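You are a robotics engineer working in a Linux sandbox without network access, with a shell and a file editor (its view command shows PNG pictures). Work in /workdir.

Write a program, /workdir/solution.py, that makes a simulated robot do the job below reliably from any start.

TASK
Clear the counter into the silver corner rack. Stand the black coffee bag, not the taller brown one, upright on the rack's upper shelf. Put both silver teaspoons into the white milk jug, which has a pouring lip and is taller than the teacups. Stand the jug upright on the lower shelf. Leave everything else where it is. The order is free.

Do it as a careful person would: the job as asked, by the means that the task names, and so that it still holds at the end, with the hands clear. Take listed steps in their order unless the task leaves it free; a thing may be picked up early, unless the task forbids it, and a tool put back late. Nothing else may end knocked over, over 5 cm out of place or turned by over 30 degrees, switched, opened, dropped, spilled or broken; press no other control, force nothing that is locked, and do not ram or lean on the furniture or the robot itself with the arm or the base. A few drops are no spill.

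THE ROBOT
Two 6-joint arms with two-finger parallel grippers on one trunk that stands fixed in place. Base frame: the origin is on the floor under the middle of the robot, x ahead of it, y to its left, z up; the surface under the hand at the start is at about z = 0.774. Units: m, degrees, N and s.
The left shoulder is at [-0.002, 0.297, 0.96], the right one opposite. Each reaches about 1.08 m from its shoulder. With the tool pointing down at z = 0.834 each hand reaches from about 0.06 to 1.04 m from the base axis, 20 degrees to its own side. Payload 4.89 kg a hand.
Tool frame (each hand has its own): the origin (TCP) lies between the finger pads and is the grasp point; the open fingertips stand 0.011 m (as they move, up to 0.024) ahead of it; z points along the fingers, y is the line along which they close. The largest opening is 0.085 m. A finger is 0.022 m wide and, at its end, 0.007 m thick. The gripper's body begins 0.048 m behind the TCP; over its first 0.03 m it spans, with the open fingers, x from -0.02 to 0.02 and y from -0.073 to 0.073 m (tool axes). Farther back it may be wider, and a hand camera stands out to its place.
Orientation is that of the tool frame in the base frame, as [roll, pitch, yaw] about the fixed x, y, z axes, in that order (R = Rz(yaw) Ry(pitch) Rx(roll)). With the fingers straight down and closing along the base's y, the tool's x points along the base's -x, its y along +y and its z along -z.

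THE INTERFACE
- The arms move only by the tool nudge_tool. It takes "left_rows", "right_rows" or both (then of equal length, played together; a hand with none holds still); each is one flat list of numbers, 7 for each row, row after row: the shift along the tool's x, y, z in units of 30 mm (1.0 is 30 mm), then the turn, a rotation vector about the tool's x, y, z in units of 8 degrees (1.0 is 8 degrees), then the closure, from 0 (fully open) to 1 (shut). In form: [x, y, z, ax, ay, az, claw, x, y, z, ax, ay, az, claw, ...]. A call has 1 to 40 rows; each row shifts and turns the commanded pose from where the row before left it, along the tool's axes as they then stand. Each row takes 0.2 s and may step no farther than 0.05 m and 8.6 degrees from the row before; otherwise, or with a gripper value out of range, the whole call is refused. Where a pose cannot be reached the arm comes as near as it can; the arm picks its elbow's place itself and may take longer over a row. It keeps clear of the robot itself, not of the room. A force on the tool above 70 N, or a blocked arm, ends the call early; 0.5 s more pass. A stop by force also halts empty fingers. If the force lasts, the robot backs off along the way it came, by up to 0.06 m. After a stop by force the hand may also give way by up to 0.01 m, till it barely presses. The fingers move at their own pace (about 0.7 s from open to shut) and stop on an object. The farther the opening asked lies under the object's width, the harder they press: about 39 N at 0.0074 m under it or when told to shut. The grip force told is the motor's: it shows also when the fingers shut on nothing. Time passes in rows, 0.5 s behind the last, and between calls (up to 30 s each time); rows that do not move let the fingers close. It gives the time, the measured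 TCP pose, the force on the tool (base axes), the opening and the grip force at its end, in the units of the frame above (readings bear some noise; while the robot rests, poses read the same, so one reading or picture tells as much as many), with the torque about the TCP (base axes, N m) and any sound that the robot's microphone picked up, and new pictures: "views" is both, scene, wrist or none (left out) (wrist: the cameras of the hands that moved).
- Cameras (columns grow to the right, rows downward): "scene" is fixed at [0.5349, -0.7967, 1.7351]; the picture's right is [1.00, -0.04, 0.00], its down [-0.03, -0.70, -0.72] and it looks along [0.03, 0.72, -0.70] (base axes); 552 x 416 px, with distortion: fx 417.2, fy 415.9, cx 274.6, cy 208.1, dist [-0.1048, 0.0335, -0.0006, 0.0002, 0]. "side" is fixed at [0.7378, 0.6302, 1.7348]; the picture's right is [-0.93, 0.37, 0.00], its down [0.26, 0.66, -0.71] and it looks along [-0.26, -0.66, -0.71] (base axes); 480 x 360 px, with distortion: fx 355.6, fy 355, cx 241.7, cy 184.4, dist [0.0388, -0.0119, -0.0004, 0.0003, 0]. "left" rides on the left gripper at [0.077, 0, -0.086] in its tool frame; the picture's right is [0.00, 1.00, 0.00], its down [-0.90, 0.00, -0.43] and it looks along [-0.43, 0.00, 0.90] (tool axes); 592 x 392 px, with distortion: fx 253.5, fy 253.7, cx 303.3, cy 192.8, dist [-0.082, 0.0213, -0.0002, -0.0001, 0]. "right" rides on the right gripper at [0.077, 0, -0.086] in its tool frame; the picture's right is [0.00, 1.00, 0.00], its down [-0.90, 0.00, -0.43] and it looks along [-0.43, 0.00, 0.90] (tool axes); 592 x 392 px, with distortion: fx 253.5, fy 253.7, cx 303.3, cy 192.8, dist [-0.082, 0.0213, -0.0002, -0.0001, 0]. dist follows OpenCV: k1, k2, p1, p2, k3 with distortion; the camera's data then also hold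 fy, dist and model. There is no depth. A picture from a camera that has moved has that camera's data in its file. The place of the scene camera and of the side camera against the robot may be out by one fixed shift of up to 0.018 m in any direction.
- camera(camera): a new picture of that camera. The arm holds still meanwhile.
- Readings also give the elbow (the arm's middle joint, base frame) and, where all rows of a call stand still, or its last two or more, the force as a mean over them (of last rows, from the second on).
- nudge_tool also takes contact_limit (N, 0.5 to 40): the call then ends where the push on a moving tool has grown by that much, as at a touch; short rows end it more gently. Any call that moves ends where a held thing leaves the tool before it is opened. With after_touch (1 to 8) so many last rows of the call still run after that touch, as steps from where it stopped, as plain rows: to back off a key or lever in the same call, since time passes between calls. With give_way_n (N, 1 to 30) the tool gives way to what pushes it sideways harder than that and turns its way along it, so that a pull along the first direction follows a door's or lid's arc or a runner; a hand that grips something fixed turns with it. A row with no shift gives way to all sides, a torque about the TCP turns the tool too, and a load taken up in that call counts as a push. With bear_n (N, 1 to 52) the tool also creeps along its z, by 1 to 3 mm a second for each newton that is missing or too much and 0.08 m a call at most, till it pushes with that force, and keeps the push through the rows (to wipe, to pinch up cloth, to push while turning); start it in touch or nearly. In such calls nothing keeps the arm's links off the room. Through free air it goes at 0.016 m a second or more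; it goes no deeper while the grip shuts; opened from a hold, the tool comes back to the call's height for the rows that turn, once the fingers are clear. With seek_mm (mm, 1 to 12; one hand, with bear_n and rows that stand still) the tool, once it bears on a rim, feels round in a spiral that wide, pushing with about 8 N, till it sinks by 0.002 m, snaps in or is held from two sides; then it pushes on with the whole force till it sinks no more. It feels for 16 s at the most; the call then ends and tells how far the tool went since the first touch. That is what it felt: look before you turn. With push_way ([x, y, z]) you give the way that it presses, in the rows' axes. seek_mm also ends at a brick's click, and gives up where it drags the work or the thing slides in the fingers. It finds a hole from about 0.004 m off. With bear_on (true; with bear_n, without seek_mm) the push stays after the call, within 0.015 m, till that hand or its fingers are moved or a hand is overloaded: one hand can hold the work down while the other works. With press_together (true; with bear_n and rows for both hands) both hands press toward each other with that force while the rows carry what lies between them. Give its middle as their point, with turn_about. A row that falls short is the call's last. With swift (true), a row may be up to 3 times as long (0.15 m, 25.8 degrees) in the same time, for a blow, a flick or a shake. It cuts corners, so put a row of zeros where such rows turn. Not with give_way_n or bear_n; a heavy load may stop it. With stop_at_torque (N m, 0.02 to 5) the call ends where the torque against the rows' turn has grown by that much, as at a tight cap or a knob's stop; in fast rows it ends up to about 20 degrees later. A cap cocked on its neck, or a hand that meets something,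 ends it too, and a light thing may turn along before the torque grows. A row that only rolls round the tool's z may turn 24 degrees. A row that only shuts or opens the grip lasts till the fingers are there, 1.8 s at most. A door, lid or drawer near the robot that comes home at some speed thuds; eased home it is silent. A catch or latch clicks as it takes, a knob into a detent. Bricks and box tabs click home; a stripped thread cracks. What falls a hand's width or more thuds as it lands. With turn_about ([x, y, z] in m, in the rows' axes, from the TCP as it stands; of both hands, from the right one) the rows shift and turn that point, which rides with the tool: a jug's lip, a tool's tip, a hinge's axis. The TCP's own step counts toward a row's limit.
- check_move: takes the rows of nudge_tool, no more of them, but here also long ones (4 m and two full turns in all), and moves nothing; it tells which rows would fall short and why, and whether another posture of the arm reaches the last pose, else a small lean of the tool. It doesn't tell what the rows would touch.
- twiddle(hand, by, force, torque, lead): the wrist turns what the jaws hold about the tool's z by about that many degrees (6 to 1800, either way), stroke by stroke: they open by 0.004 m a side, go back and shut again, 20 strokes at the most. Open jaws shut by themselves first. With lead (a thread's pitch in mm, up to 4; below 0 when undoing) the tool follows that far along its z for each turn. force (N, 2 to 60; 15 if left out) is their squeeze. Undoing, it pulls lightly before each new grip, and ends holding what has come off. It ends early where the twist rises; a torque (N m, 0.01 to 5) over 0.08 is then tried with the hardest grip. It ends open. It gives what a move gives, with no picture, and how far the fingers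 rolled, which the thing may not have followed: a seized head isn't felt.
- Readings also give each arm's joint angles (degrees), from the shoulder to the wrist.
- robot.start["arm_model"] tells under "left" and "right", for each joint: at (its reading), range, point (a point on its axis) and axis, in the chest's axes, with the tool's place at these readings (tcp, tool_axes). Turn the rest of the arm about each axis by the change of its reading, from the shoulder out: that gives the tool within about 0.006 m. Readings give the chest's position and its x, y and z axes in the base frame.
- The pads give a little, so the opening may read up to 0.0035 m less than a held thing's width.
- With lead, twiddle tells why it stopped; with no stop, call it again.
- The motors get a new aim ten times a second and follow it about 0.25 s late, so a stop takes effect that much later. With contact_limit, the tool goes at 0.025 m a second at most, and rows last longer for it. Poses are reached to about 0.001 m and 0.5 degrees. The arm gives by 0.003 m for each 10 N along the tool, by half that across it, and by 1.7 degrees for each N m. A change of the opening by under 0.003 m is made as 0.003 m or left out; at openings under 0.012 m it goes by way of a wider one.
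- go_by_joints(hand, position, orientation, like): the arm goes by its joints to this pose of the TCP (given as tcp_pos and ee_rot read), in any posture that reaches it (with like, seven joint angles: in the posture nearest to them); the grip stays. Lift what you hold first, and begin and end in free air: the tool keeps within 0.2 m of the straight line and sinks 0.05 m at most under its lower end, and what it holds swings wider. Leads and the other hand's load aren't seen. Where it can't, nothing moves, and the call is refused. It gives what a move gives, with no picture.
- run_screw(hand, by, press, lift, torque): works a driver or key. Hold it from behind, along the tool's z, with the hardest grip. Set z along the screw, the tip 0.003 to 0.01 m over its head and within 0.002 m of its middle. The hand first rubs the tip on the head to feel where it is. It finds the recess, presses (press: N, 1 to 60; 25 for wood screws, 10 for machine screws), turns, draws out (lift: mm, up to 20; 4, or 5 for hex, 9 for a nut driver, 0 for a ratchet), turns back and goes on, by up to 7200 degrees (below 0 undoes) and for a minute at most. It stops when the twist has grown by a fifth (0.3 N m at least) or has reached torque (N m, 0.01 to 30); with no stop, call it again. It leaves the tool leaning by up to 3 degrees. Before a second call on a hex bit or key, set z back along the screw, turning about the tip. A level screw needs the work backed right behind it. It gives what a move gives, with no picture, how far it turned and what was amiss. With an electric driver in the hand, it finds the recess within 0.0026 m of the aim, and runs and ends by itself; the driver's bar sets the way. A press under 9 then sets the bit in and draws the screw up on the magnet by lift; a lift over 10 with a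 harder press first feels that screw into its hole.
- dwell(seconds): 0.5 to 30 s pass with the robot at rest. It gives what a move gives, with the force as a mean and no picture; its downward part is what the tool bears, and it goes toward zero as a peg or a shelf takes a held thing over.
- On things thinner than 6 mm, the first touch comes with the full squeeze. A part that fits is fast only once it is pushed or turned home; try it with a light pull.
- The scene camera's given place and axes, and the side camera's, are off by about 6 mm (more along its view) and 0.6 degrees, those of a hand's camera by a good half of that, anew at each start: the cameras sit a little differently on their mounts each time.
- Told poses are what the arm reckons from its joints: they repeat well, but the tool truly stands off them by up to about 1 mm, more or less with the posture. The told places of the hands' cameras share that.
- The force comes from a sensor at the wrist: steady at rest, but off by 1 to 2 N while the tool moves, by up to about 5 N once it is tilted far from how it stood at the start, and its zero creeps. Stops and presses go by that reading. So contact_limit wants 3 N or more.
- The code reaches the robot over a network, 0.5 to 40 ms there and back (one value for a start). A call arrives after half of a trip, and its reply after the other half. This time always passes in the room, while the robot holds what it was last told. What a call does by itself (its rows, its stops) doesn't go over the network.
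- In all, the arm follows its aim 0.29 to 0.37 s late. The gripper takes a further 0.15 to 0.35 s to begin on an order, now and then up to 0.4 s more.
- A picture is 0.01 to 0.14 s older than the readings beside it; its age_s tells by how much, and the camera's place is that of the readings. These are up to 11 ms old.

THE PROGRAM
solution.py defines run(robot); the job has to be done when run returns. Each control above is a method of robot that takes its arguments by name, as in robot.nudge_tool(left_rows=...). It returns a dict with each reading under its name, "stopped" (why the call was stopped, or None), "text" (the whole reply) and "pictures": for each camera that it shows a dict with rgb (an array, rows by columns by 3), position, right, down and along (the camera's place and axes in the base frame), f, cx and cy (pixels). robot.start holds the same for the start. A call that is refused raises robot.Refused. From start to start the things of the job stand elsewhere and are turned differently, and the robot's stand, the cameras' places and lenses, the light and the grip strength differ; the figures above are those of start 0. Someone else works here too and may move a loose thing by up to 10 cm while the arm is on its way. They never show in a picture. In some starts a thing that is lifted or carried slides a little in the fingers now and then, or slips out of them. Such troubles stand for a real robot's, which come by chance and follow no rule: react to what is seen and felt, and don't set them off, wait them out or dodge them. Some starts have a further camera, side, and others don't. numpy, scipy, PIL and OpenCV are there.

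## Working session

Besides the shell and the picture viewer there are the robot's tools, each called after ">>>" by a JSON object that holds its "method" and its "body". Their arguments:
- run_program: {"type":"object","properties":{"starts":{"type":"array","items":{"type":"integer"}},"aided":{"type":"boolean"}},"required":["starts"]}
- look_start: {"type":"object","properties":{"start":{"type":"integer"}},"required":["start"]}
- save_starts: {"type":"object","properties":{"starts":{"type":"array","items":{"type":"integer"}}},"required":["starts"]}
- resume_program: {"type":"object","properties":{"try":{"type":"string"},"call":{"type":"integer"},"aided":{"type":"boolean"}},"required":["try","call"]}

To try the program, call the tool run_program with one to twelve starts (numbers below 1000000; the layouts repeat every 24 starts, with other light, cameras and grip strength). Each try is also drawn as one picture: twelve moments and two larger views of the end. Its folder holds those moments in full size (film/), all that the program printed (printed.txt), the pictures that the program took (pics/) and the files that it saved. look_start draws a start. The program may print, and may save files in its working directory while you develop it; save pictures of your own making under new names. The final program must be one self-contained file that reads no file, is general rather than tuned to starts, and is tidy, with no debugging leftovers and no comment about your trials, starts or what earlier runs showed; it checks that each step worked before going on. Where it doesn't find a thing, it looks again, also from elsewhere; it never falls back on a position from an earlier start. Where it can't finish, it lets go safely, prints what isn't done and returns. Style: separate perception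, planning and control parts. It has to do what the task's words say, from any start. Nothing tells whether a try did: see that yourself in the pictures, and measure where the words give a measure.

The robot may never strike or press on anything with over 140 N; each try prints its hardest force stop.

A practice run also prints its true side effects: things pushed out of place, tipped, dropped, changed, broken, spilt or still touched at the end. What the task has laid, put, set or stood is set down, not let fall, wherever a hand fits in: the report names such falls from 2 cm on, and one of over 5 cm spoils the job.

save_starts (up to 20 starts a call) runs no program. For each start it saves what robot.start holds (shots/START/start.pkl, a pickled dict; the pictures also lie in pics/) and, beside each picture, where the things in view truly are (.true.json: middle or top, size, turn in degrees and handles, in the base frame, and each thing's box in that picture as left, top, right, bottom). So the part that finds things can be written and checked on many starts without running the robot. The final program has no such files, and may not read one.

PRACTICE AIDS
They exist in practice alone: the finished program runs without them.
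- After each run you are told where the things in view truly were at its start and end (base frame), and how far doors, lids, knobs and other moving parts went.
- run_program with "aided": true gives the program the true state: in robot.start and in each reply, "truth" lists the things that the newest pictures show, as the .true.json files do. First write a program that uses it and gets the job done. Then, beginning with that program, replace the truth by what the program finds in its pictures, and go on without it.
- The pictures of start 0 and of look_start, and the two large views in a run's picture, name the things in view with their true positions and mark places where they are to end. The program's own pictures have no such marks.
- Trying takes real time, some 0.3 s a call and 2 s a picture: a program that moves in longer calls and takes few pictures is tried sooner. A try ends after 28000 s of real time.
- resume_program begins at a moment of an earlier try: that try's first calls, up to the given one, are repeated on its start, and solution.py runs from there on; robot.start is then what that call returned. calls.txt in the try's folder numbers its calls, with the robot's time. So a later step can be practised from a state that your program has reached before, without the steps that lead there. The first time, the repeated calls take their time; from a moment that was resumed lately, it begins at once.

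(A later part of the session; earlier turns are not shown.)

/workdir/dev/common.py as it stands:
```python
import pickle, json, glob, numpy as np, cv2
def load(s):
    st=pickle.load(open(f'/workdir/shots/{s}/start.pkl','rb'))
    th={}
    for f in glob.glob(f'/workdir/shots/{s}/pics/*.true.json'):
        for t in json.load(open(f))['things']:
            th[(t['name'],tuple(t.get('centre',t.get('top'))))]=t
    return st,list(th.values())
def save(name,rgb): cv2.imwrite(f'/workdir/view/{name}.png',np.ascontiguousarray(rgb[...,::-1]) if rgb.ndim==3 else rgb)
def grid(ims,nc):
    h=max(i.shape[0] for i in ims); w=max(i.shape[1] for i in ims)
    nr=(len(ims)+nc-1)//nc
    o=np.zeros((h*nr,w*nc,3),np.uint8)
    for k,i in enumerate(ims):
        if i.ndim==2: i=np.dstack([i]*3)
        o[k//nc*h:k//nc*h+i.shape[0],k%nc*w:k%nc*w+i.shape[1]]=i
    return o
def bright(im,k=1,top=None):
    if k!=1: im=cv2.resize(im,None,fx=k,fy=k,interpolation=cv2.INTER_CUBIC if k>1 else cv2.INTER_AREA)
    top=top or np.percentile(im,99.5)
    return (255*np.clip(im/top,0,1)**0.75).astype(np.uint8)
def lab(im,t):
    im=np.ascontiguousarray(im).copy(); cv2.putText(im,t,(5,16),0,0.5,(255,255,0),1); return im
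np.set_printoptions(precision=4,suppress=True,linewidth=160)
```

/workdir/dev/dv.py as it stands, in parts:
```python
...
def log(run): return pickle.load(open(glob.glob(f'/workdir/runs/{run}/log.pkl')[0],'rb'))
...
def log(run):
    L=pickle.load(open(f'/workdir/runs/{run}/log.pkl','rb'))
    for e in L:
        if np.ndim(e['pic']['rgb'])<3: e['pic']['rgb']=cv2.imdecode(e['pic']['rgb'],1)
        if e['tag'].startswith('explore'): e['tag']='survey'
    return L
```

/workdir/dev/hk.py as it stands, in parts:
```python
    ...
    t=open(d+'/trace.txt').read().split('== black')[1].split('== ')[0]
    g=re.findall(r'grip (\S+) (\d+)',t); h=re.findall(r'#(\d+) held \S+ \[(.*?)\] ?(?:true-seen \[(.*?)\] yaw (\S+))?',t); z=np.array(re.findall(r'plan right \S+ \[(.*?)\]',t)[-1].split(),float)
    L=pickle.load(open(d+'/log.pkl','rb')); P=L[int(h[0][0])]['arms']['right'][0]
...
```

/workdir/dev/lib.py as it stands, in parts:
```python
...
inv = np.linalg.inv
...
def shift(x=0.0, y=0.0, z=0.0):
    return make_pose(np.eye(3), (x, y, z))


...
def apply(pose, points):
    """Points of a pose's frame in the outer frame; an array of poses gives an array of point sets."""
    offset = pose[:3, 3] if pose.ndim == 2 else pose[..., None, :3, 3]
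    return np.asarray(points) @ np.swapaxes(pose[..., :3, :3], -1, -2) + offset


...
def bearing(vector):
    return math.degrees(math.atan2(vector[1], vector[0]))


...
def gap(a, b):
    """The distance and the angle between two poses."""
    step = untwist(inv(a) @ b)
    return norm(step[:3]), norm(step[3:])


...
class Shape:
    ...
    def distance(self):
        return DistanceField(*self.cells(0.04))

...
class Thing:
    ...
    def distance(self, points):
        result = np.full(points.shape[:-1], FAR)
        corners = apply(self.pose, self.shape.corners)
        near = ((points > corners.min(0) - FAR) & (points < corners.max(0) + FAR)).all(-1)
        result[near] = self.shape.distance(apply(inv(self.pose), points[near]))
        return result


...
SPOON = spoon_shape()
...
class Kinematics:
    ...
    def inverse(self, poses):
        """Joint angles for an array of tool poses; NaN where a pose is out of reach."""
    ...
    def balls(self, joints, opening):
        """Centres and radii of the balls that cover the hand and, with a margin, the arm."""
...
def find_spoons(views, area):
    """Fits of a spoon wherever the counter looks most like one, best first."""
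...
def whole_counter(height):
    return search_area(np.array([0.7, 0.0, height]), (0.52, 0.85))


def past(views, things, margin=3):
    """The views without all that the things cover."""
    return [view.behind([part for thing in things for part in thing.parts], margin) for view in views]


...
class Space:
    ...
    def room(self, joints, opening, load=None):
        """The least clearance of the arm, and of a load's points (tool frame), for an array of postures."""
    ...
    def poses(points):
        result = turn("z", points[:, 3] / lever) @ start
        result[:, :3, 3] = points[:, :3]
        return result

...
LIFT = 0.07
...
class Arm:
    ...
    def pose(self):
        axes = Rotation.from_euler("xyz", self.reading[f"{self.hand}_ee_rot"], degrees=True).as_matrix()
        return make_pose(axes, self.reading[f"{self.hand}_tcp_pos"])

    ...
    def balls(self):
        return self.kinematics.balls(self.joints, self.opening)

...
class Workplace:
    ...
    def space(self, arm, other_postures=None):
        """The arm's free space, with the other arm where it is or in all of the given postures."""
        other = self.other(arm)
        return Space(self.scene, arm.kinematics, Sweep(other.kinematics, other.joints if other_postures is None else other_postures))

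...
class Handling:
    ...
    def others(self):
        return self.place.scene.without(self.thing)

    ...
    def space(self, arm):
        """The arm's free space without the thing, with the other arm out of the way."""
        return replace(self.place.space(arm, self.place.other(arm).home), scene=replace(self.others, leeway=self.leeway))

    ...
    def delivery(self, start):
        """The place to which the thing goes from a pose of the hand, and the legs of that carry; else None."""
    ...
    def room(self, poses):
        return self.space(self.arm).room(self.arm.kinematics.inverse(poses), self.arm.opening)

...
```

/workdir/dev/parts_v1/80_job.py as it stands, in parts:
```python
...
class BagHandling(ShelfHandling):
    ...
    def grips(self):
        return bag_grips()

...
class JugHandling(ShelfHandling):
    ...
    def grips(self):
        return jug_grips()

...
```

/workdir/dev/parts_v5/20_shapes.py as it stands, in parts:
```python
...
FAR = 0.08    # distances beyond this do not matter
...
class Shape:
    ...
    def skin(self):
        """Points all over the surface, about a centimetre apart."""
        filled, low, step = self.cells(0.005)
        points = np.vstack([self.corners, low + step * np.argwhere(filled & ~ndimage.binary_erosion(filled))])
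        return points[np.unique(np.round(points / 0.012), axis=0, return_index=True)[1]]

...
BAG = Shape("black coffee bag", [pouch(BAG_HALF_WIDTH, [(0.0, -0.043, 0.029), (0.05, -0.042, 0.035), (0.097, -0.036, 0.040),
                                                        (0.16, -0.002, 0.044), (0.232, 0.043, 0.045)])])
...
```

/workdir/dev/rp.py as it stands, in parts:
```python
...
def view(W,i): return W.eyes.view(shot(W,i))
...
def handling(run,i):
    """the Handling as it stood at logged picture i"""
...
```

```bash
cd /workdir/dev; sed -n '92,196p;226,290p' parts/34_things.py; sed -n '/^def map_clutter/,$p' parts/36_room.py
```

```text
        pixels = np.concatenate([np.float32(view.project(batch)) for batch in batches])
        clear = sample(view.clear, pixels).reshape(points.shape[:-1] + (1,) * (image.ndim - 2))
        total, count = total + clear * sample(image, pixels), count + clear
    return total / (count + 0.2)


def peaks(scores, places, count, apart):
    """The indices of the highest scores whose places are some way apart."""
    scores, places = scores.ravel().copy(), places.reshape(-1, 3)
    for _ in range(count):
        if scores.max(initial=0) <= 0:
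            return
        index = scores.argmax()
        yield index
        scores[norm(places - places[index], axis=1) < apart] = 0


def overlap(shape, pose, other):
    """Whether two poses of a shape cannot be those of two things."""
    return (shape.distance(apply(inv(pose) @ other, shape.skin)) < 0.005).mean() > 0.3


def distinct(fits, shape):
    """The fits, best first, without those that lie on a better one."""
    kept = []
    for fit in sorted(fits, key=lambda fit: -fit.match):
        if not any(overlap(shape, other.pose, fit.pose) for other in kept):
            kept.append(fit)
    return kept


SEARCH_STEP = 0.003
TEXTURE_NOISE = 0.07


def search_area(middle, reach):
    """A grid of places at the middle's height."""
    return middle + lattice(span(reach[0], SEARCH_STEP), span(reach[1], SEARCH_STEP), [0.0])[:, :, 0]


def spoon_look(points, gleam):
    """How a lying spoon shows in a view's texture at points of its frame, and where that can be relied on.

    The stem gleams more or less (0 to 1), a soft shadow runs round stem and bowl, and a highlight wanders in the bowl.
    """
    x, y = points[..., 0], points[..., 1]
    stem = np.hypot(x - np.clip(x, -0.066, 0.022), y)
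    bowl = np.hypot((x - 0.047) / 0.0255, y / 0.018)
    shadow = np.maximum(np.interp(x, (-0.07, -0.02), (0.3, 0.7)) * bell(stem / 0.012), 0.8 * bell((bowl / 1.3) ** 2))
    light = gleam * bell(stem / 0.0036) - shadow
    busy = np.maximum((0.25 + 0.75 * gleam) * bell(stem / (0.014 - 0.005 * gleam)), bell((bowl / 1.24) ** 1.5))
    near = (stem < 0.024) | (bowl < 1.9)
    return np.stack([light, busy], axis=-1), np.stack([near & (bowl > 0.8), near], axis=-1)


def spoon_match(views, poses):
    """The correlation of the views with a lying spoon's look, for an array of poses."""
    points = lattice(span(0.096, 0.003), span(0.034, 0.002), [0.0]).reshape(-1, 3)
    points[:, 2] = np.interp(points[:, 0], (-0.07, 0.005, 0.02, 0.035), (0.002, 0.012, 0.013, 0.007))
    looks, near = spoon_look(points, np.array([[0.2], [0.55], [1.0]]))
    looks, points, near = looks[:, None, near[:, 1]], apply(poses, points[near[:, 1]]), near[near[:, 1]]
    weights = np.any([view.sees(points) for view in views], axis=0)[..., None] * near / near.sum(0)

    def centred(values):
        return values - (weights * values).sum(-2, keepdims=True) / (weights.sum(-2, keepdims=True) + 1e-9)

    looks, seen = centred(looks), centred(average(views, [view.texture for view in views], points))
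    spreads = (weights * looks ** 2).sum(-2) * ((weights * seen ** 2).sum(-2) + TEXTURE_NOISE ** 2)
    return ((weights * looks * seen).sum(-2) / np.sqrt(spreads + 1e-9) * weights.sum(-2) ** 0.25).mean(-1).max(0)


def fit_spoon(views, pose):
    """The fit of a lying spoon by its look. Its outline counts too, or a bowl would pass with a stem on any side."""
    views = [view for view in views if view.sees(apply(pose, SPOON.skin)).any()] or views[:1]
    for step in (0.002, 0.002, 0.002, 0.001, 0.0004):
        moves = lattice(span(4 * step, 2 * step), span(step, step), span(1200 * step, 1200 * step)).reshape(-1, 3)
        poses = np.array([pose @ shift(x, y) @ turn("z", yaw) for x, y, yaw in moves])
        matches = spoon_match(views, poses)
        pose = poses[matches.argmax()]
    match = matches.max() + 0.6 * (min(edge_match(views, SPOON, pose)[0][0], 0.4) - 0.25)
    return Fit(pose, match, sum(view.sees(apply(pose, SPOON.skin)).mean() for view in views))


def track_spoon(views, pose):
    fit = fit_spoon(views, pose)
    return replace(fit, pose=fit_standing(views, SPOON, fit.pose).pose)


def find_spoons(views, area):
    """Fits of a spoon wherever the counter looks most like one, best first."""
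    seen = average(views, [view.texture for view in views], area + SPOON.middle)
    yaws = np.arange(0, 360, 8)
    looks, nears = spoon_look(apply(turn("z", -yaws)[:, None], search_area(np.zeros(3), (0.096, 0.096))), 0.55)
    scores = np.zeros((len(yaws), area.size // 3), np.float32)
    for i, channel in itertools.product(range(len(yaws)), range(2)):
        image, look, near = seen[..., channel], looks[i, ..., channel], nears[i, ..., channel]
        mean = near / near.sum()
        variance = cv2.filter2D(image ** 2, -1, mean) - cv2.filter2D(image, -1, mean) ** 2
        product = cv2.filter2D(image, -1, (look - look[near].mean()) / look[near].std() * mean)
        scores[i] += (product / np.sqrt(variance + TEXTURE_NOISE ** 2)).ravel() / 2
    guesses = [shift(*area.reshape(-1, 3)[index]) @ turn("z", yaws[scores[:, index].argmax()])
               for index in peaks(scores.max(0) - 0.25, area, 6, 0.05)]
    return distinct([fit for fit in (fit_spoon(views, guess) for guess in guesses) if fit.match > 0.61], SPOON)




def find_jugs(views, area, attitudes=(shift(),)):
    """Fits of the jug, best first, wherever its body shows in one of the attitudes (poses over a spot of the area)."""
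    column = area[:, :, None] + np.outer((0.02, 0.035, 0.05), UP)
    spots = area[average(views, (1 - view.plain for view in views), column).mean(-1) > 0.5]
    tiles = np.unique(np.floor(spots / 0.1), axis=0, return_inverse=True)[1].ravel()
    scores, fits = np.zeros((len(attitudes), len(spots))), []
    for tile, (i, attitude) in itertools.product(np.unique(tiles), enumerate(attitudes)):
        here = spots[tiles == tile]
        scores[i, tiles == tile] = edge_match(views, JUG_BODY, shift(*here.mean(0)) @ attitude, here - here.mean(0))[0]
    for index in peaks(scores.max(0), spots, 6, 0.02):
        body = fit_jug(views, JUG_BODY, shift(*spots[index]) @ attitudes[scores[:, index].argmax()]).pose
        fits.append(fit_jug(views, JUG, best_match(views, JUG, body @ turn("z", np.arange(0, 360, 7.5)))))
    return distinct([fit for fit in fits if fit.match > 0.36 and fit.seen > 1.2], JUG)


def find_fallen_jugs(views, area):
    """Fits of the jug as it leans on something or lies on its side."""
    attitudes = [turn("z", heading) @ JUG_BODY.resting(turn("y", lean), (0.0, 0.0, 0.035))
                 for lean, count in ((17, 6), (35, 12), (55, 16), (75, 18), (95, 20)) for heading in np.arange(count) * 360 / count]
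    return find_jugs(views, area[::2, ::2], attitudes)


def redness(views, pose):
    """How much the red outweighs the green on a bag's body."""
    body = apply(pose, box(span(0.02, 0.01), span(0.01, 0.01), np.arange(0.03, 0.14, 0.02)))
    red, green, blue = np.median(average(views, (view.rgb / view.white for view in views), body), axis=0)
    return 3 * (red - green) / (red + green + blue + 1e-3)


def track_bag(views, pose):
    """The black bag's fit. It may have slumped a little; the pose is the one that puts its belly right."""
    views = [view.no_finer_than(0.0013, pose[:3, 3]) for view in views]
    start = best_match(views, BAG, pose @ turn("z", span(5, 5)), level_offsets(0.012, 0.003))

    def slumped(values):
        shear = np.eye(4)
        shear[:3, 2] += values[3:] * (0.01, 0.03, 0.01)
        return start @ shift(*values[:2] * 0.01) @ turn("z", 8 * values[2]) @ shear

    fit = fit_edges(views, BAG, slumped, 6, (5, 4, 3, 2), polarity=1)
    upright = shift(z=pose[2, 3]) @ turn("z", bearing(fit.pose[:3, 0]))
    x, y, _ = apply(fit.pose, BAG_BELLY) - apply(upright, BAG_BELLY)
    return replace(fit, pose=shift(x, y) @ upright)


def stirred(before, after, bag):
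    """The share of a bag's area in which two views from the same place differ."""
    area = before.cover(bag.parts)
    near = cv2.dilate(area, disc(15)) * before.clear * after.clear
    return (near * (abs(blur(after.grey - before.grey, 1.5)) > 0.3)).sum() / ((near * area).sum() + 500)


def find_bags(views, area, shape=BAG):
    """Fits of the black or of the brown bag wherever something dark and tall stands, best first."""
    area = area[::2, ::2]
    column = area[:, :, None] + np.outer((0.03, 0.07, 0.11, 0.15), UP)
    dark = blur(average(views, (np.clip((0.85 - view.grey) / 0.3, 0, 1) for view in views), column).mean(-1), 3.0)
    fits = []
    for index in peaks(dark - 0.3, area, 7, 0.08):
        guesses = shift(*area.reshape(-1, 3)[index]) @ turn("z", np.arange(0, 360, 7.5))
        fits.append(fit_standing(views, shape, best_match(views, shape, guesses, level_offsets(0.036, 0.004)), polarity=1))
    fits = [fit for fit in fits if fit.match > 0.3 and fit.seen > 0.9]
    return distinct([fit for fit in fits if (redness(views, fit.pose) > 0.11) == (shape is BROWN_BAG)], shape)
def map_clutter(views, found):
    """The distance field of whatever else stands on the counter, and the spots with bare counter all round.

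    A thing's height is where the edges of all views come to lie on one another.
    """
    step = 0.005
    cells, heights = lattice(np.arange(0.2, 1.25, step), span(0.85, step), [found.rack.pose[2, 3]])[:, :, 0], np.arange(0, 0.13, step)
    agreement = np.zeros(cells.shape[:2] + heights.shape, np.float32)
    for level, height in enumerate(heights):
        total = count = 0
        for view in views:
            pixels = view.project(cells + height * UP)
            clear, slope = cv2.erode(sample(view.clear, pixels), disc(1)), gradient(sample(view.grey, pixels), 0.5)
            total, count = total + slope * (clear / np.hypot(norm(slope, axis=2), 0.03))[..., None], count + clear
        agreement[:, :, level] = norm(total, axis=2) / (count + 1.5)
    edges = (agreement > 0.62) & (agreement >= ndimage.maximum_filter(agreement, (1, 1, 11)))
    edges &= agreement > 0.93 * ndimage.maximum_filter(agreement, (5, 5, 21))
    footprint = average(views, (1 - view.plain for view in views), cells + step * UP) > 0.7
    edges = large_patches(edges, 8) & (footprint & among_things(found, cells, (0.03, 0.5)))[..., None]
    filled = np.logical_or.accumulate(edges[..., ::-1], axis=2)[..., ::-1]
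    filled[..., :2] = filled[..., 2:3]
    bare = (ndimage.distance_transform_edt(~footprint) * step > 0.09) & among_things(found, cells, (-0.02, 0.05))
    return DistanceField(filled, cells[0, 0], step), cells[::3, ::3][bare[::3, ::3]]


def among_things(found, points, margins):
    """Which points lie within the stretch of counter that the things stand on, across it and along it."""
    local = inv(found.rack.pose)
    spots = apply(local, [thing.pose[:3, 3] for thing in found.things if thing is not found.brown_bag])[:, :2]
    points = apply(local, points)[..., :2]
    return ((points > spots.min(0) - margins) & (points < spots.max(0) + margins + RACK_CORNER)).all(-1)


BALL = np.vstack([ring(1.08 * math.cos(angle), 1.08 * math.sin(angle), 8) for angle in np.radians([-65, -22, 22, 65])])


@dataclass
class Shot:
    """A hand camera's picture, with the tool's pose and the robot's parts that may show in it."""
    hand: str
    picture: dict
    tool: np.ndarray
    robot_parts: list


class Eyes:
    """The two hand cameras."""

    def __init__(self, robot, arms):
        self.robot, self.arms = robot, arms
        self.mounts = dict.fromkeys(arms, HAND_CAMERA)

    def shoot(self, arm):
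        parts = [apply(arm.pose, part) for part in hand_parts(arm.opening)]
        for other in self.arms.values():
            centres, radii = other.balls
            shown = LINKS if other is arm else slice(None)
            parts += [centre + radius * BALL for centre, radius in zip(centres[shown], radii[shown])]
        return Shot(arm.hand, self.robot.camera(camera=arm.hand)["pictures"][arm.hand], arm.pose, parts)

    def calibrate(self, shots):
        """Find how the cameras sit, from shots with the grippers open."""
        for hand in {shot.hand for shot in shots}:
            self.mounts[hand] = find_mount([shot.picture for shot in shots if shot.hand == hand])

    def view(self, shot):
        return View(shot.picture["rgb"], Lens.of(shot.picture), shot.tool @ self.mounts[shot.hand]).behind(shot.robot_parts, 4)

    def look(self, arm):
        return self.view(self.shoot(arm))
```

```bash
cd /workdir; grep -h "find_spoons" runs/0{39,41,46}_*/trace.txt | grep -o "'0\.[0-9]*/[0-9.]* \[[^]]*\]" | sed "s/'//" | sort | head -40 | tr '\n' ';'; echo; for r in runs/0{35,37,38,39,41,46}_*; do grep -H "does not go in" $r/trace.txt; done | cut -c1-60; grep -h "down dz" runs/0{39,41,46}_*/trace.txt | awk '$6<0.012{printf "%d ", $4}'
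```

```text
0.61/1.3 [0.916 0.074 0.765];0.61/2.5 [0.911 0.078 0.765];0.62/2.4 [0.91  0.077 0.765];0.62/2.5 [0.914 0.077 0.765];0.62/3.5 [0.828 0.052 0.776];0.63/1.0 [0.907 0.075 0.765];0.63/2.5 [0.915 0.078 0.765];0.64/2.3 [0.914 0.077 0.765];0.66/3.0 [0.438 0.407 0.765];0.73/3.0 [0.523 0.311 0.765];0.77/1.3 [0.35  0.086 0.776];0.77/3.0 [0.47  0.518 0.771];0.79/10.1 [ 0.848 -0.088  0.784];0.81/3.0 [0.416 0.171 0.77 ];0.81/3.0 [0.426 0.44  0.78 ];0.81/3.0 [0.527 0.387 0.775];0.81/4.6 [0.395 0.412 0.765];0.81/4.9 [ 0.258 -0.245  0.772];0.82/3.0 [0.464 0.515 0.78 ];0.82/5.5 [0.476 0.427 0.78 ];0.82/6.7 [0.475 0.428 0.771];0.83/3.0 [ 0.265 -0.304  0.768];0.83/3.0 [0.501 0.192 0.768];0.83/7.1 [0.343 0.054 0.782];0.83/8.0 [0.461 0.007 0.774];0.84/3.0 [0.476 0.327 0.78 ];0.84/5.3 [ 0.259 -0.245  0.768];0.84/6.6 [0.996 0.256 0.784];0.84/7.2 [0.345 0.053 0.777];0.84/7.9 [0.492 0.247 0.772];0.85/2.1 [ 0.436 -0.045  0.774];0.85/3.0 [ 0.352 -0.008  0.777];0.85/6.9 [0.466 0.329 0.775];0.85/7.1 [ 0.37  -0.133  0.775];0.85/7.2 [ 0.372 -0.131  0.775];0.85/7.9 [0.492 0.247 0.782];0.86/8.0 [ 0.435 -0.046  0.774];0.86/8.0 [0.404 0.011 0.776];0.86/8.4 [ 0.435 -0.216  0.765];0.87/4.1 [0.321 0.357 0.774];
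runs/035_start104/trace.txt:478s/721   TROUBLE it does not g
runs/037_start126/trace.txt:207s/289   TROUBLE it does not g
runs/037_start135/trace.txt:360s/469   TROUBLE it does not g
runs/046_start188/trace.txt:245s/493   TROUBLE it does not g
0 0 0 7 0 0 0 0 0 3 0 0 0 0 0 5 3 3 0 0 3 4 2 2 0 0 0 1 1 9 1 0 0 0 0 2 2 4 0 0 0 1 3 3 3 2 1 1 2 8 0 1 0 6 3 2 0 0 1 5 0 0 1 0 0 4 3 3 3 1 1 2 5 5 0 2 6 -3 -3 0 0 1 5 
```

```bash
cd /workdir; for r in runs/046_*; do echo -n "${r#*start}: "; sed -n '/== black/,/== teaspoon/p' $r/trace.txt | grep -E " grip | held 0|stirred|down dz" | head -9 | sed -E 's/^[0-9]+s\/[0-9]+ +//; s/ Fz.*//; s/#[0-9]+ //; s/ yaw.*//; s/true-seen//; s/  +/ /g; s/\. / /g; s/ open.*//' | tr '\n' '|'; echo; done; cd dev; export OMP_NUM_THREADS=1; cat > t65.py <<'E'
from rp import *
W,e,h=handling('46_176',32); print(e['expect'][:3,3],W.found.jug.middle)
V=past([view(W,i) for i in range(35,45)],h.others.things); F=find_spoons(V,whole_counter(W.scene.counter))
for f in F:
    S=apply(f.pose,SPOON.skin); print(f.match,apply(inv(W.found.rack.pose),f.pose[:3,3]),'rack',W.found.rack.distance(S).min(),'clutter',W.scene.clutter(S).min(),h.others.distance(S).min(),h.others.distance(S).mean())
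E
python t65.py
```

```text
169: grip 6.7 40|grip 5.3 40|grip 4.7 40|held 0.74/0.9 [ 2 1 3 -0 6 -3.] [-1 12 -0.]|grip 4.4 40|down dz -5.1|stirred 0.01|
170: grip 6.3 29|grip 5.7 29|grip 4.8 29|held 0.77/0.9 [-0 0 2 1 3 3.] [-0 9 1.]|grip 5.0 28|down dz -3.0|stirred 0.00|
173: grip 6.2 44|grip 5.0 44|grip 4.5 43|held 0.77/0.8 [-1 -0 3 -1 -5 0.] [ 0 14 2.]|grip 4.4 43|down dz -4.5|stirred 0.00|
176: grip 6.2 44|grip 4.9 44|grip 4.0 43|held 0.78/0.8 [ 4 2 0 2 7 -1.] [-2 13 1.]|grip 3.6 43|down dz -3.4|stirred 0.00|
177: grip 5.2 43|grip 4.7 43|grip 4.9 43|held 0.76/0.8 [-1 -1 3 -1 -7 -1.] [-2 10 2.]|grip 4.5 42|down dz -5.7|stirred 0.00|
179: grip 5.6 44|grip 4.4 43|grip 4.0 43|held 0.80/0.7 [-1 -2 2 -2 -4 -1.] [-1 11 -2.]|grip 4.2 43|down dz -0.7|stirred 0.00|
181: grip 5.8 44|grip 5.2 44|grip 2.8 42|held 0.38/0.8 [-19 -11 -5 1 -36 -0.] [10 3 16.]|grip 4.0 38|grip 4.8 38|grip 3.5 38|grip 4.4 38|held 0.47/0.8 [-21 -9 9 -1 -36 -1.] [-5 6 14.]|
188: grip 5.6 45|grip 5.5 44|grip 4.4 44|held 0.80/0.8 [ 1 1 2 0 6 -2.] [ 0 14 4.]|grip 4.9 44|down dz -5.3|stirred 0.01|
189: grip 4.0 38|grip 3.7 38|grip 3.8 38|held 0.72/0.9 [ 1 1 1 1 9 -1.] [-1 12 2.]|grip 3.4 38|down dz -6.3|stirred 0.01|
191: grip 6.2 42|grip 5.9 42|grip 5.0 42|held 0.75/0.8 [ 1 0 1 -0 -6 -1.] [ 0 13 -0.]|grip 5.2 41|down dz -3.9|stirred 0.00|
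[0.653 0.004 0.956] [0.644 0.007 0.815]
0.6100819086725752 [-0.026  0.116 -0.   ] rack 0.004377417266368866 clutter 0.02196899801492691 0.004377417266368866 0.01418384543753096
```

```bash
cd /workdir/dev; export OMP_NUM_THREADS=1; python - <<'E'
from dv import *
for r in('046_start181','041_start162'):
    L=log(r); last=None
    for i,e in enumerate(L):
        t=[(t['top'][:2],t['yaw']) for t in e['truth'] or [] if 'rack' in t['name']][:1]
        if t and t!=last: print(r,i,e['tag'],e['what'],t); last=t
E
sed -n '/== black/,/== teaspoon/p' ../runs/041_start162/trace.txt | cut -c1-150 | sed 's/  */ /g'
```

```text
046_start181 0 survey None [([0.885, -0.047], -91.0)]
39s/100 == black coffee bag
39s/102 plan right 1.7 [ 0.85 -0.03 -0.53]
39s/104 delivery (array([ 0.874, -0.087, 1.036]), 43, 4)
77s/125 #12 track_bag 0.58/0.9 moved 1 true-seen [-1. 2. -0.] yaw -1 tilt 0/0
84s/130 #13 track_bag 0.59/0.9 moved 1 true-seen [-1. 2. -0.] yaw -1 tilt 0/0
87s/131 #14 track_bag 0.62/0.8 moved 2 true-seen [-1. 2. -0.] yaw -1 tilt 0/0
89s/134 #15 track_bag 0.52/0.6 moved 13 true-seen [ 3. 8. -1.] yaw 0 tilt None/0 top 0.229
91s/139 #16 track_bag 0.53/0.5 moved 12 true-seen [ 3. 7. -3.] yaw -3 tilt None/0 top 0.227
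95s/150 grip 6.8 46 Fz 0.3
95s/151 delivery (array([ 0.874, -0.087, 1.036]), 43, 4)
107s/188 grip 4.3 39 Fz -5.7
116s/217 grip 3.4 39 Fz -5.1
116s/218 #17 held 0.67/0.8 [10. 2. 12. -0. 13. 3.] true-seen [ 2. 14. 0.] yaw -14 tilt None/13 top 0.240
116s/218 TROUBLE it has slid in the fingers in look_ahead
117s/221 grip 3.4 39 Fz -4.7
117s/222 delivery (array([ 0.856, -0.086, 1.036]), 43, 2)
120s/229 grip 3.6 39 Fz -5.2
123s/241 grip 3.8 39 Fz -6.3
123s/242 #18 held 0.77/0.8 [ 9. 2. 14. -2. 14. 3.] true-seen [-1. 13. -0.] yaw -4 tilt None/2 top 0.233
132s/272 stop stopped in row 19 (right hand): the force on the tool changed by as much as was asked; the [-1.3, 0.4, -3.1] 0.0392
133s/276 grip 2.9 39 Fz -3.3
133s/276 down dz -1.7 open 0.0392
139s/294 #20 stirred 0.38
145s/317 #22 stirred 0.15
150s/332 #24 stirred 0.21
155s/345 #26 stirred 0.07
158s/353 #27 track_bag 0.30/0.8 moved 18 true-seen [14. 30. -2.] yaw 2 tilt None/0 top 0.228
158s/353 == teaspoonTraceback (most recent call last):
  File "<stdin>", line 5, in <module>
KeyError: 'top'
```

```bash
cd /workdir/dev; export OMP_NUM_THREADS=1; cat > rk.py <<'E'
"""rk.py glob: when the rack truly moved"""
import sys
from dv import *
for f in sorted(glob.glob(f'/workdir/runs/{sys.argv[1]}/log.pkl')):
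    L=pickle.load(open(f,'rb')); last=None
    for i,e in enumerate(L):
        t=[(*t['top'][:2],t['yaw']) for t in e['truth'] or [] if 'shelf' in t['name']][:1]
        if t and last and t!=last: print(f.split('/')[3],j,'->',i,e['tag'],e['what'],np.round(np.subtract(t,last)[0],3))
        if t: last,j=t,i
E
python rk.py '0[34][5-9]_*'; python rk.py '041_*'
```

```text
037_start139 38 -> 39 relocate milk jug [0.001 0.    0.   ]
046_start181 21 -> 22 look_ahead black coffee bag [-0.007 -0.006 -4.   ]
041_start162 19 -> 20  black coffee bag [-0.01   0.009  9.   ]
```

```bash
cd /workdir/dev; export OMP_NUM_THREADS=1; sed -n '/^RACK_CORNER/,$p;' parts/20_shapes.py | head -5; grep -n "RACK\|RIM\|BAG" parts/20_shapes.py; cat > t66.py <<'E'
from rp import *
import sys
W,e,h=handling(sys.argv[1],int(sys.argv[2])); h.arm=a=W.arms['right']; hold=inv(e['expect'])@a.pose
h.choice=int(np.argmin([sum(gap(p,hold)) for p in h.grips.poses])); h.hold=h.grips.poses[h.choice]
spot,legs=h.delivery(shift(z=LIFT)@h.thing.pose@h.hold); print(spot.poses[0][:3,3],len(legs)); R=inv(W.found.rack.pose); sp=h.space(a); load=apply(inv(h.hold),BAG.skin[::len(BAG.skin)//200+1])
for leg in legs:
    for T in [*leg[::3],leg[-1]]:
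        B=T@inv(h.hold); S=apply(B,BAG.skin); d=W.found.rack.distance(S); q=a.kinematics.inverse(T); c,r=a.kinematics.balls(q,.042)
        print((R@B)[:3,3],round(bearing((R@B)[:3,0])),'bag-rack %.3f'%d.min(),BAG.skin[d.argmin()],'arm-rack %.3f'%(W.found.rack.distance(c)-r*(W.found.rack.distance(c)<FAR)).min(),'room %.3f wary %.3f'%(sp.room(q,.042,load),replace(sp,wary=True).room(q,.042,load)))
    print()
E
python t66.py 46_181 21
```

```text
RACK_CORNER = np.array([0.105, 0.105])
RACK_RADIUS = 0.259
RIM_HEIGHT = 0.044
# The middles of the flowers that are punched into each shelf.
FLOWERS = np.array([(-110.8, 71.2), (-47.7, 57.8), (12.5, 68.3), (70.2, 68.9), (-92.2, 9.3), (-27.0, -0.1),
123:RACK_CORNER = np.array([0.105, 0.105])
124:RACK_RADIUS = 0.259
125:RIM_HEIGHT = 0.044
133:    edge = RACK_CORNER + np.vstack([(0.0, 0.0), (0.012 - RACK_RADIUS, 0.0), RACK_RADIUS * np.c_[np.cos(arc), np.sin(arc)],
134:                                    (0.0, 0.012 - RACK_RADIUS), (0.0, 0.0)])
135:    top = SHELF_HEIGHTS["upper"] + RIM_HEIGHT
141:        parts += loft([np.vstack([box([x * k], [y * k], (z, z + RIM_HEIGHT)) for k in (1.0, 0.98)]) for x, y in edge])
147:RIMLESS_JUG = Shape("milk jug", [part for part in JUG.parts if part[:, 2].max() < 0.08 or part[:, 0].min() > 0])
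150:RACK = rack_shape()
152:BAG_HALF_WIDTH = 0.0592
153:BAG_BELLY = (0.0, 0.003, 0.1)
154:BAG = Shape("black coffee bag", [pouch(BAG_HALF_WIDTH, [(0.0, -0.043, 0.029), (0.05, -0.042, 0.035), (0.097, -0.036, 0.040),
156:BROWN_BAG = Shape("brown coffee bag", [pouch(0.052, [(0.0, -0.044, 0.035), (0.06, -0.046, 0.040), (0.12, -0.040, 0.043),
[ 0.885 -0.048  1.038] 3
[ 0.064 -0.219  0.07 ] 40 bag-rack 0.000 [0.056 0.037 0.223] arm-rack 0.080 room 0.000 wary 0.000
[ 0.056 -0.23   0.096] 40 bag-rack 0.008 [0.059 0.044 0.16 ] arm-rack 0.080 room 0.009 wary 0.009
[ 0.049 -0.241  0.123] 40 bag-rack 0.018 [0.059 0.044 0.16 ] arm-rack 0.080 room 0.022 wary 0.022
[ 0.042 -0.252  0.149] 40 bag-rack 0.031 [0.059 0.044 0.16 ] arm-rack 0.080 room 0.029 wary 0.029
[ 0.035 -0.264  0.175] 40 bag-rack 0.045 [0.059 0.04  0.097] arm-rack 0.080 room 0.036 wary 0.036
[ 0.028 -0.275  0.202] 40 bag-rack 0.053 [0.059 0.04  0.097] arm-rack 0.080 room 0.043 wary 0.043
[ 0.021 -0.286  0.228] 39 bag-rack 0.065 [0.059 0.035 0.05 ] arm-rack 0.080 room 0.051 wary 0.051
[ 0.014 -0.297  0.255] 39 bag-rack 0.074 [0.059 0.035 0.05 ] arm-rack 0.080 room 0.058 wary 0.058
[ 0.006 -0.308  0.281] 39 bag-rack 0.080 [-0.059 -0.043  0.   ] arm-rack 0.080 room 0.065 wary 0.065
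[-0.001 -0.32   0.307] 39 bag-rack 0.080 [-0.059 -0.043  0.   ] arm-rack 0.080 room 0.072 wary 0.072
[-0.006 -0.327  0.325] 39 bag-rack 0.080 [-0.059 -0.043  0.   ] arm-rack 0.080 room 0.077 wary 0.077

[-0.006 -0.327  0.325] 39 bag-rack 0.080 [-0.059 -0.043  0.   ] arm-rack 0.080 room 0.077 wary 0.077
[-0.005 -0.297  0.327] 41 bag-rack 0.080 [-0.059 -0.043  0.   ] arm-rack 0.080 room 0.076 wary 0.076
[-0.004 -0.268  0.329] 43 bag-rack 0.064 [0.059 0.029 0.   ] arm-rack 0.080 room 0.074 wary 0.074
[-0.004 -0.238  0.332] 45 bag-rack 0.044 [0.059 0.029 0.   ] arm-rack 0.080 room 0.054 wary 0.054
[-0.003 -0.208  0.334] 47 bag-rack 0.027 [0.059 0.029 0.   ] arm-rack 0.080 room 0.032 wary 0.032
[-0.003 -0.178  0.336] 49 bag-rack 0.031 [0.043 0.007 0.   ] arm-rack 0.080 room 0.031 wary 0.031
[-0.002 -0.148  0.338] 50 bag-rack 0.031 [0.008 0.02  0.   ] arm-rack 0.080 room 0.031 wary 0.031
[-0.002 -0.119  0.341] 52 bag-rack 0.035 [-0.017  0.02   0.   ] arm-rack 0.080 room 0.035 wary 0.035
[-0.001 -0.089  0.343] 54 bag-rack 0.035 [-0.042  0.02   0.   ] arm-rack 0.080 room 0.036 wary 0.036
[-0.001 -0.059  0.345] 56 bag-rack 0.039 [-0.059 -0.043  0.   ] arm-rack 0.080 room 0.039 wary 0.039
[-0.    -0.03   0.347] 58 bag-rack 0.043 [-0.059  0.029  0.   ] arm-rack 0.080 room 0.043 wary 0.043
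[ 0.   -0.    0.35] 60 bag-rack 0.039 [0.059 0.029 0.   ] arm-rack 0.080 room 0.040 wary 0.040
[ 0.   -0.    0.35] 60 bag-rack 0.039 [0.059 0.029 0.   ] arm-rack 0.080 room 0.040 wary 0.040

[ 0.   -0.    0.35] 60 bag-rack 0.039 [0.059 0.029 0.   ] arm-rack 0.080 room 0.040 wary 0.040
[-0.    -0.     0.349] 60 bag-rack 0.039 [0.059 0.029 0.   ] arm-rack 0.080 room 0.040 wary 0.040
```

```bash
cd /workdir/dev; export OMP_NUM_THREADS=1; cp -r parts parts_v6; sed -n '1,75p;143,158p' parts/20_shapes.py; grep -n "LIFT\|\.room(.*load\|wary" parts/*.py
```

```text
# =============================================================================
# Shapes
# =============================================================================

FAR = 0.08    # distances beyond this do not matter


def box(xs, ys, zs):
    return lattice(xs, ys, zs).reshape(-1, 3)


def ring(radius, z, count=24):
    angle = np.linspace(0.0, 2 * math.pi, count, endpoint=False)
    return np.c_[radius * np.cos(angle), radius * np.sin(angle), np.full(count, z)]


def loft(sections):
    """The convex parts between each cross-section and the next."""
    return [np.vstack(pair) for pair in zip(sections, sections[1:])]


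def pouch(half_width, profile):
    """A bag from its (height, back, front) profile."""
    return np.vstack([box((-half_width, half_width), (back, front), [z]) for z, back, front in profile])


@dataclass(eq=False)
class Shape:
    """A rigid thing as convex parts; its origin lies on the surface that it normally stands on."""
    name: str
    parts: list
    mouth: np.ndarray = None

    @cached_property
    def corners(self):
        return np.vstack(self.parts)

    @cached_property
    def middle(self):
        return np.array([0.0, 0.0, self.corners[:, 2].max() / 2])

    def cells(self, border):
        """A grid round the shape: which cells are filled, the first one's place, and their size."""
        step = max(0.0025, np.ptp(self.corners, axis=0).min() / 60)
        low, high = self.corners.min(0) - border, self.corners.max(0) + border
        filled = np.zeros(((high - low) / step + 2).astype(int), bool)
        for part in self.parts:
            first, last = ((np.array([part.min(0), part.max(0)]) - low) / step + 0.5).astype(int)
            cells = box(*map(np.arange, first, last + 1))
            for plane in ConvexHull(part).equations:
                cells = cells[(low + step * cells) @ plane[:3] + plane[3] < step / 2]
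            filled[tuple(cells.T)] = True
        return filled, low, step

    @cached_property
    def distance(self):
        return DistanceField(*self.cells(0.04))

    @cached_property
    def skin(self):
        """Points all over the surface, about a centimetre apart."""
        filled, low, step = self.cells(0.005)
        points = np.vstack([self.corners, low + step * np.argwhere(filled & ~ndimage.binary_erosion(filled))])
        return points[np.unique(np.round(points / 0.012), axis=0, return_index=True)[1]]

    def resting(self, attitude, point):
        """The pose in which the shape, so turned, touches z = 0 with that point of it over the origin."""
        x, y, _ = apply(attitude, point)
        return shift(-x, -y, -apply(attitude, self.corners)[:, 2].min()) @ attitude


@dataclass(eq=False)
class Thing:
    shape: Shape


JUG, JUG_BODY = jug_shape()
FULL_JUG = Shape("milk jug", JUG.parts + loft([ring(0.026, 0.097), ring(0.034, 0.143)]))   # with room for the spoons
RIMLESS_JUG = Shape("milk jug", [part for part in JUG.parts if part[:, 2].max() < 0.08 or part[:, 0].min() > 0])
SPOON = spoon_shape()
SPOON_END = (-0.07, 0.0, 0.002)
RACK = rack_shape()
# A bag's printed front faces +y; its sealed top edge runs along x, above the front.
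BAG_HALF_WIDTH = 0.0592
BAG_BELLY = (0.0, 0.003, 0.1)
BAG = Shape("black coffee bag", [pouch(BAG_HALF_WIDTH, [(0.0, -0.043, 0.029), (0.05, -0.042, 0.035), (0.097, -0.036, 0.040),
                                                        (0.16, -0.002, 0.044), (0.232, 0.043, 0.045)])])
BROWN_BAG = Shape("brown coffee bag", [pouch(0.052, [(0.0, -0.044, 0.035), (0.06, -0.046, 0.040), (0.12, -0.040, 0.043),
                                                     (0.19, -0.01, 0.045), (0.278, 0.040, 0.044)])])

parts/50_space.py:62:    wary: bool = False    # a load is kept over the counter, and not carried over the clutter
parts/50_space.py:96:            if self.wary:
parts/50_space.py:164:    path = find_path(start * JOINT_LEVERS, goal * JOINT_LEVERS, lambda points: space.room(points / JOINT_LEVERS, opening, load),
parts/50_space.py:186:    path = find_path(*ends, lambda points: space.room(space.arm.inverse(poses(points)), opening, load),
parts/55_transfers.py:9:LIFT = 0.07
parts/55_transfers.py:101:    return Places(poses, np.zeros(len(poses)) + costs, np.tile([0 * UP, LIFT * UP], (len(poses), 1, 1)))
parts/55_transfers.py:235:        for allowed in (replace(space, wary=True), space):
parts/80_job.py:280:        return bool(self.delivery(shift(z=LIFT) @ self.thing.pose @ self.grip.poses[0]))
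parts/80_job.py:343:        self.way_out = [shift(z=LIFT) @ thing.pose @ self.hold, shift(z=0.003) @ arm.pose]
```

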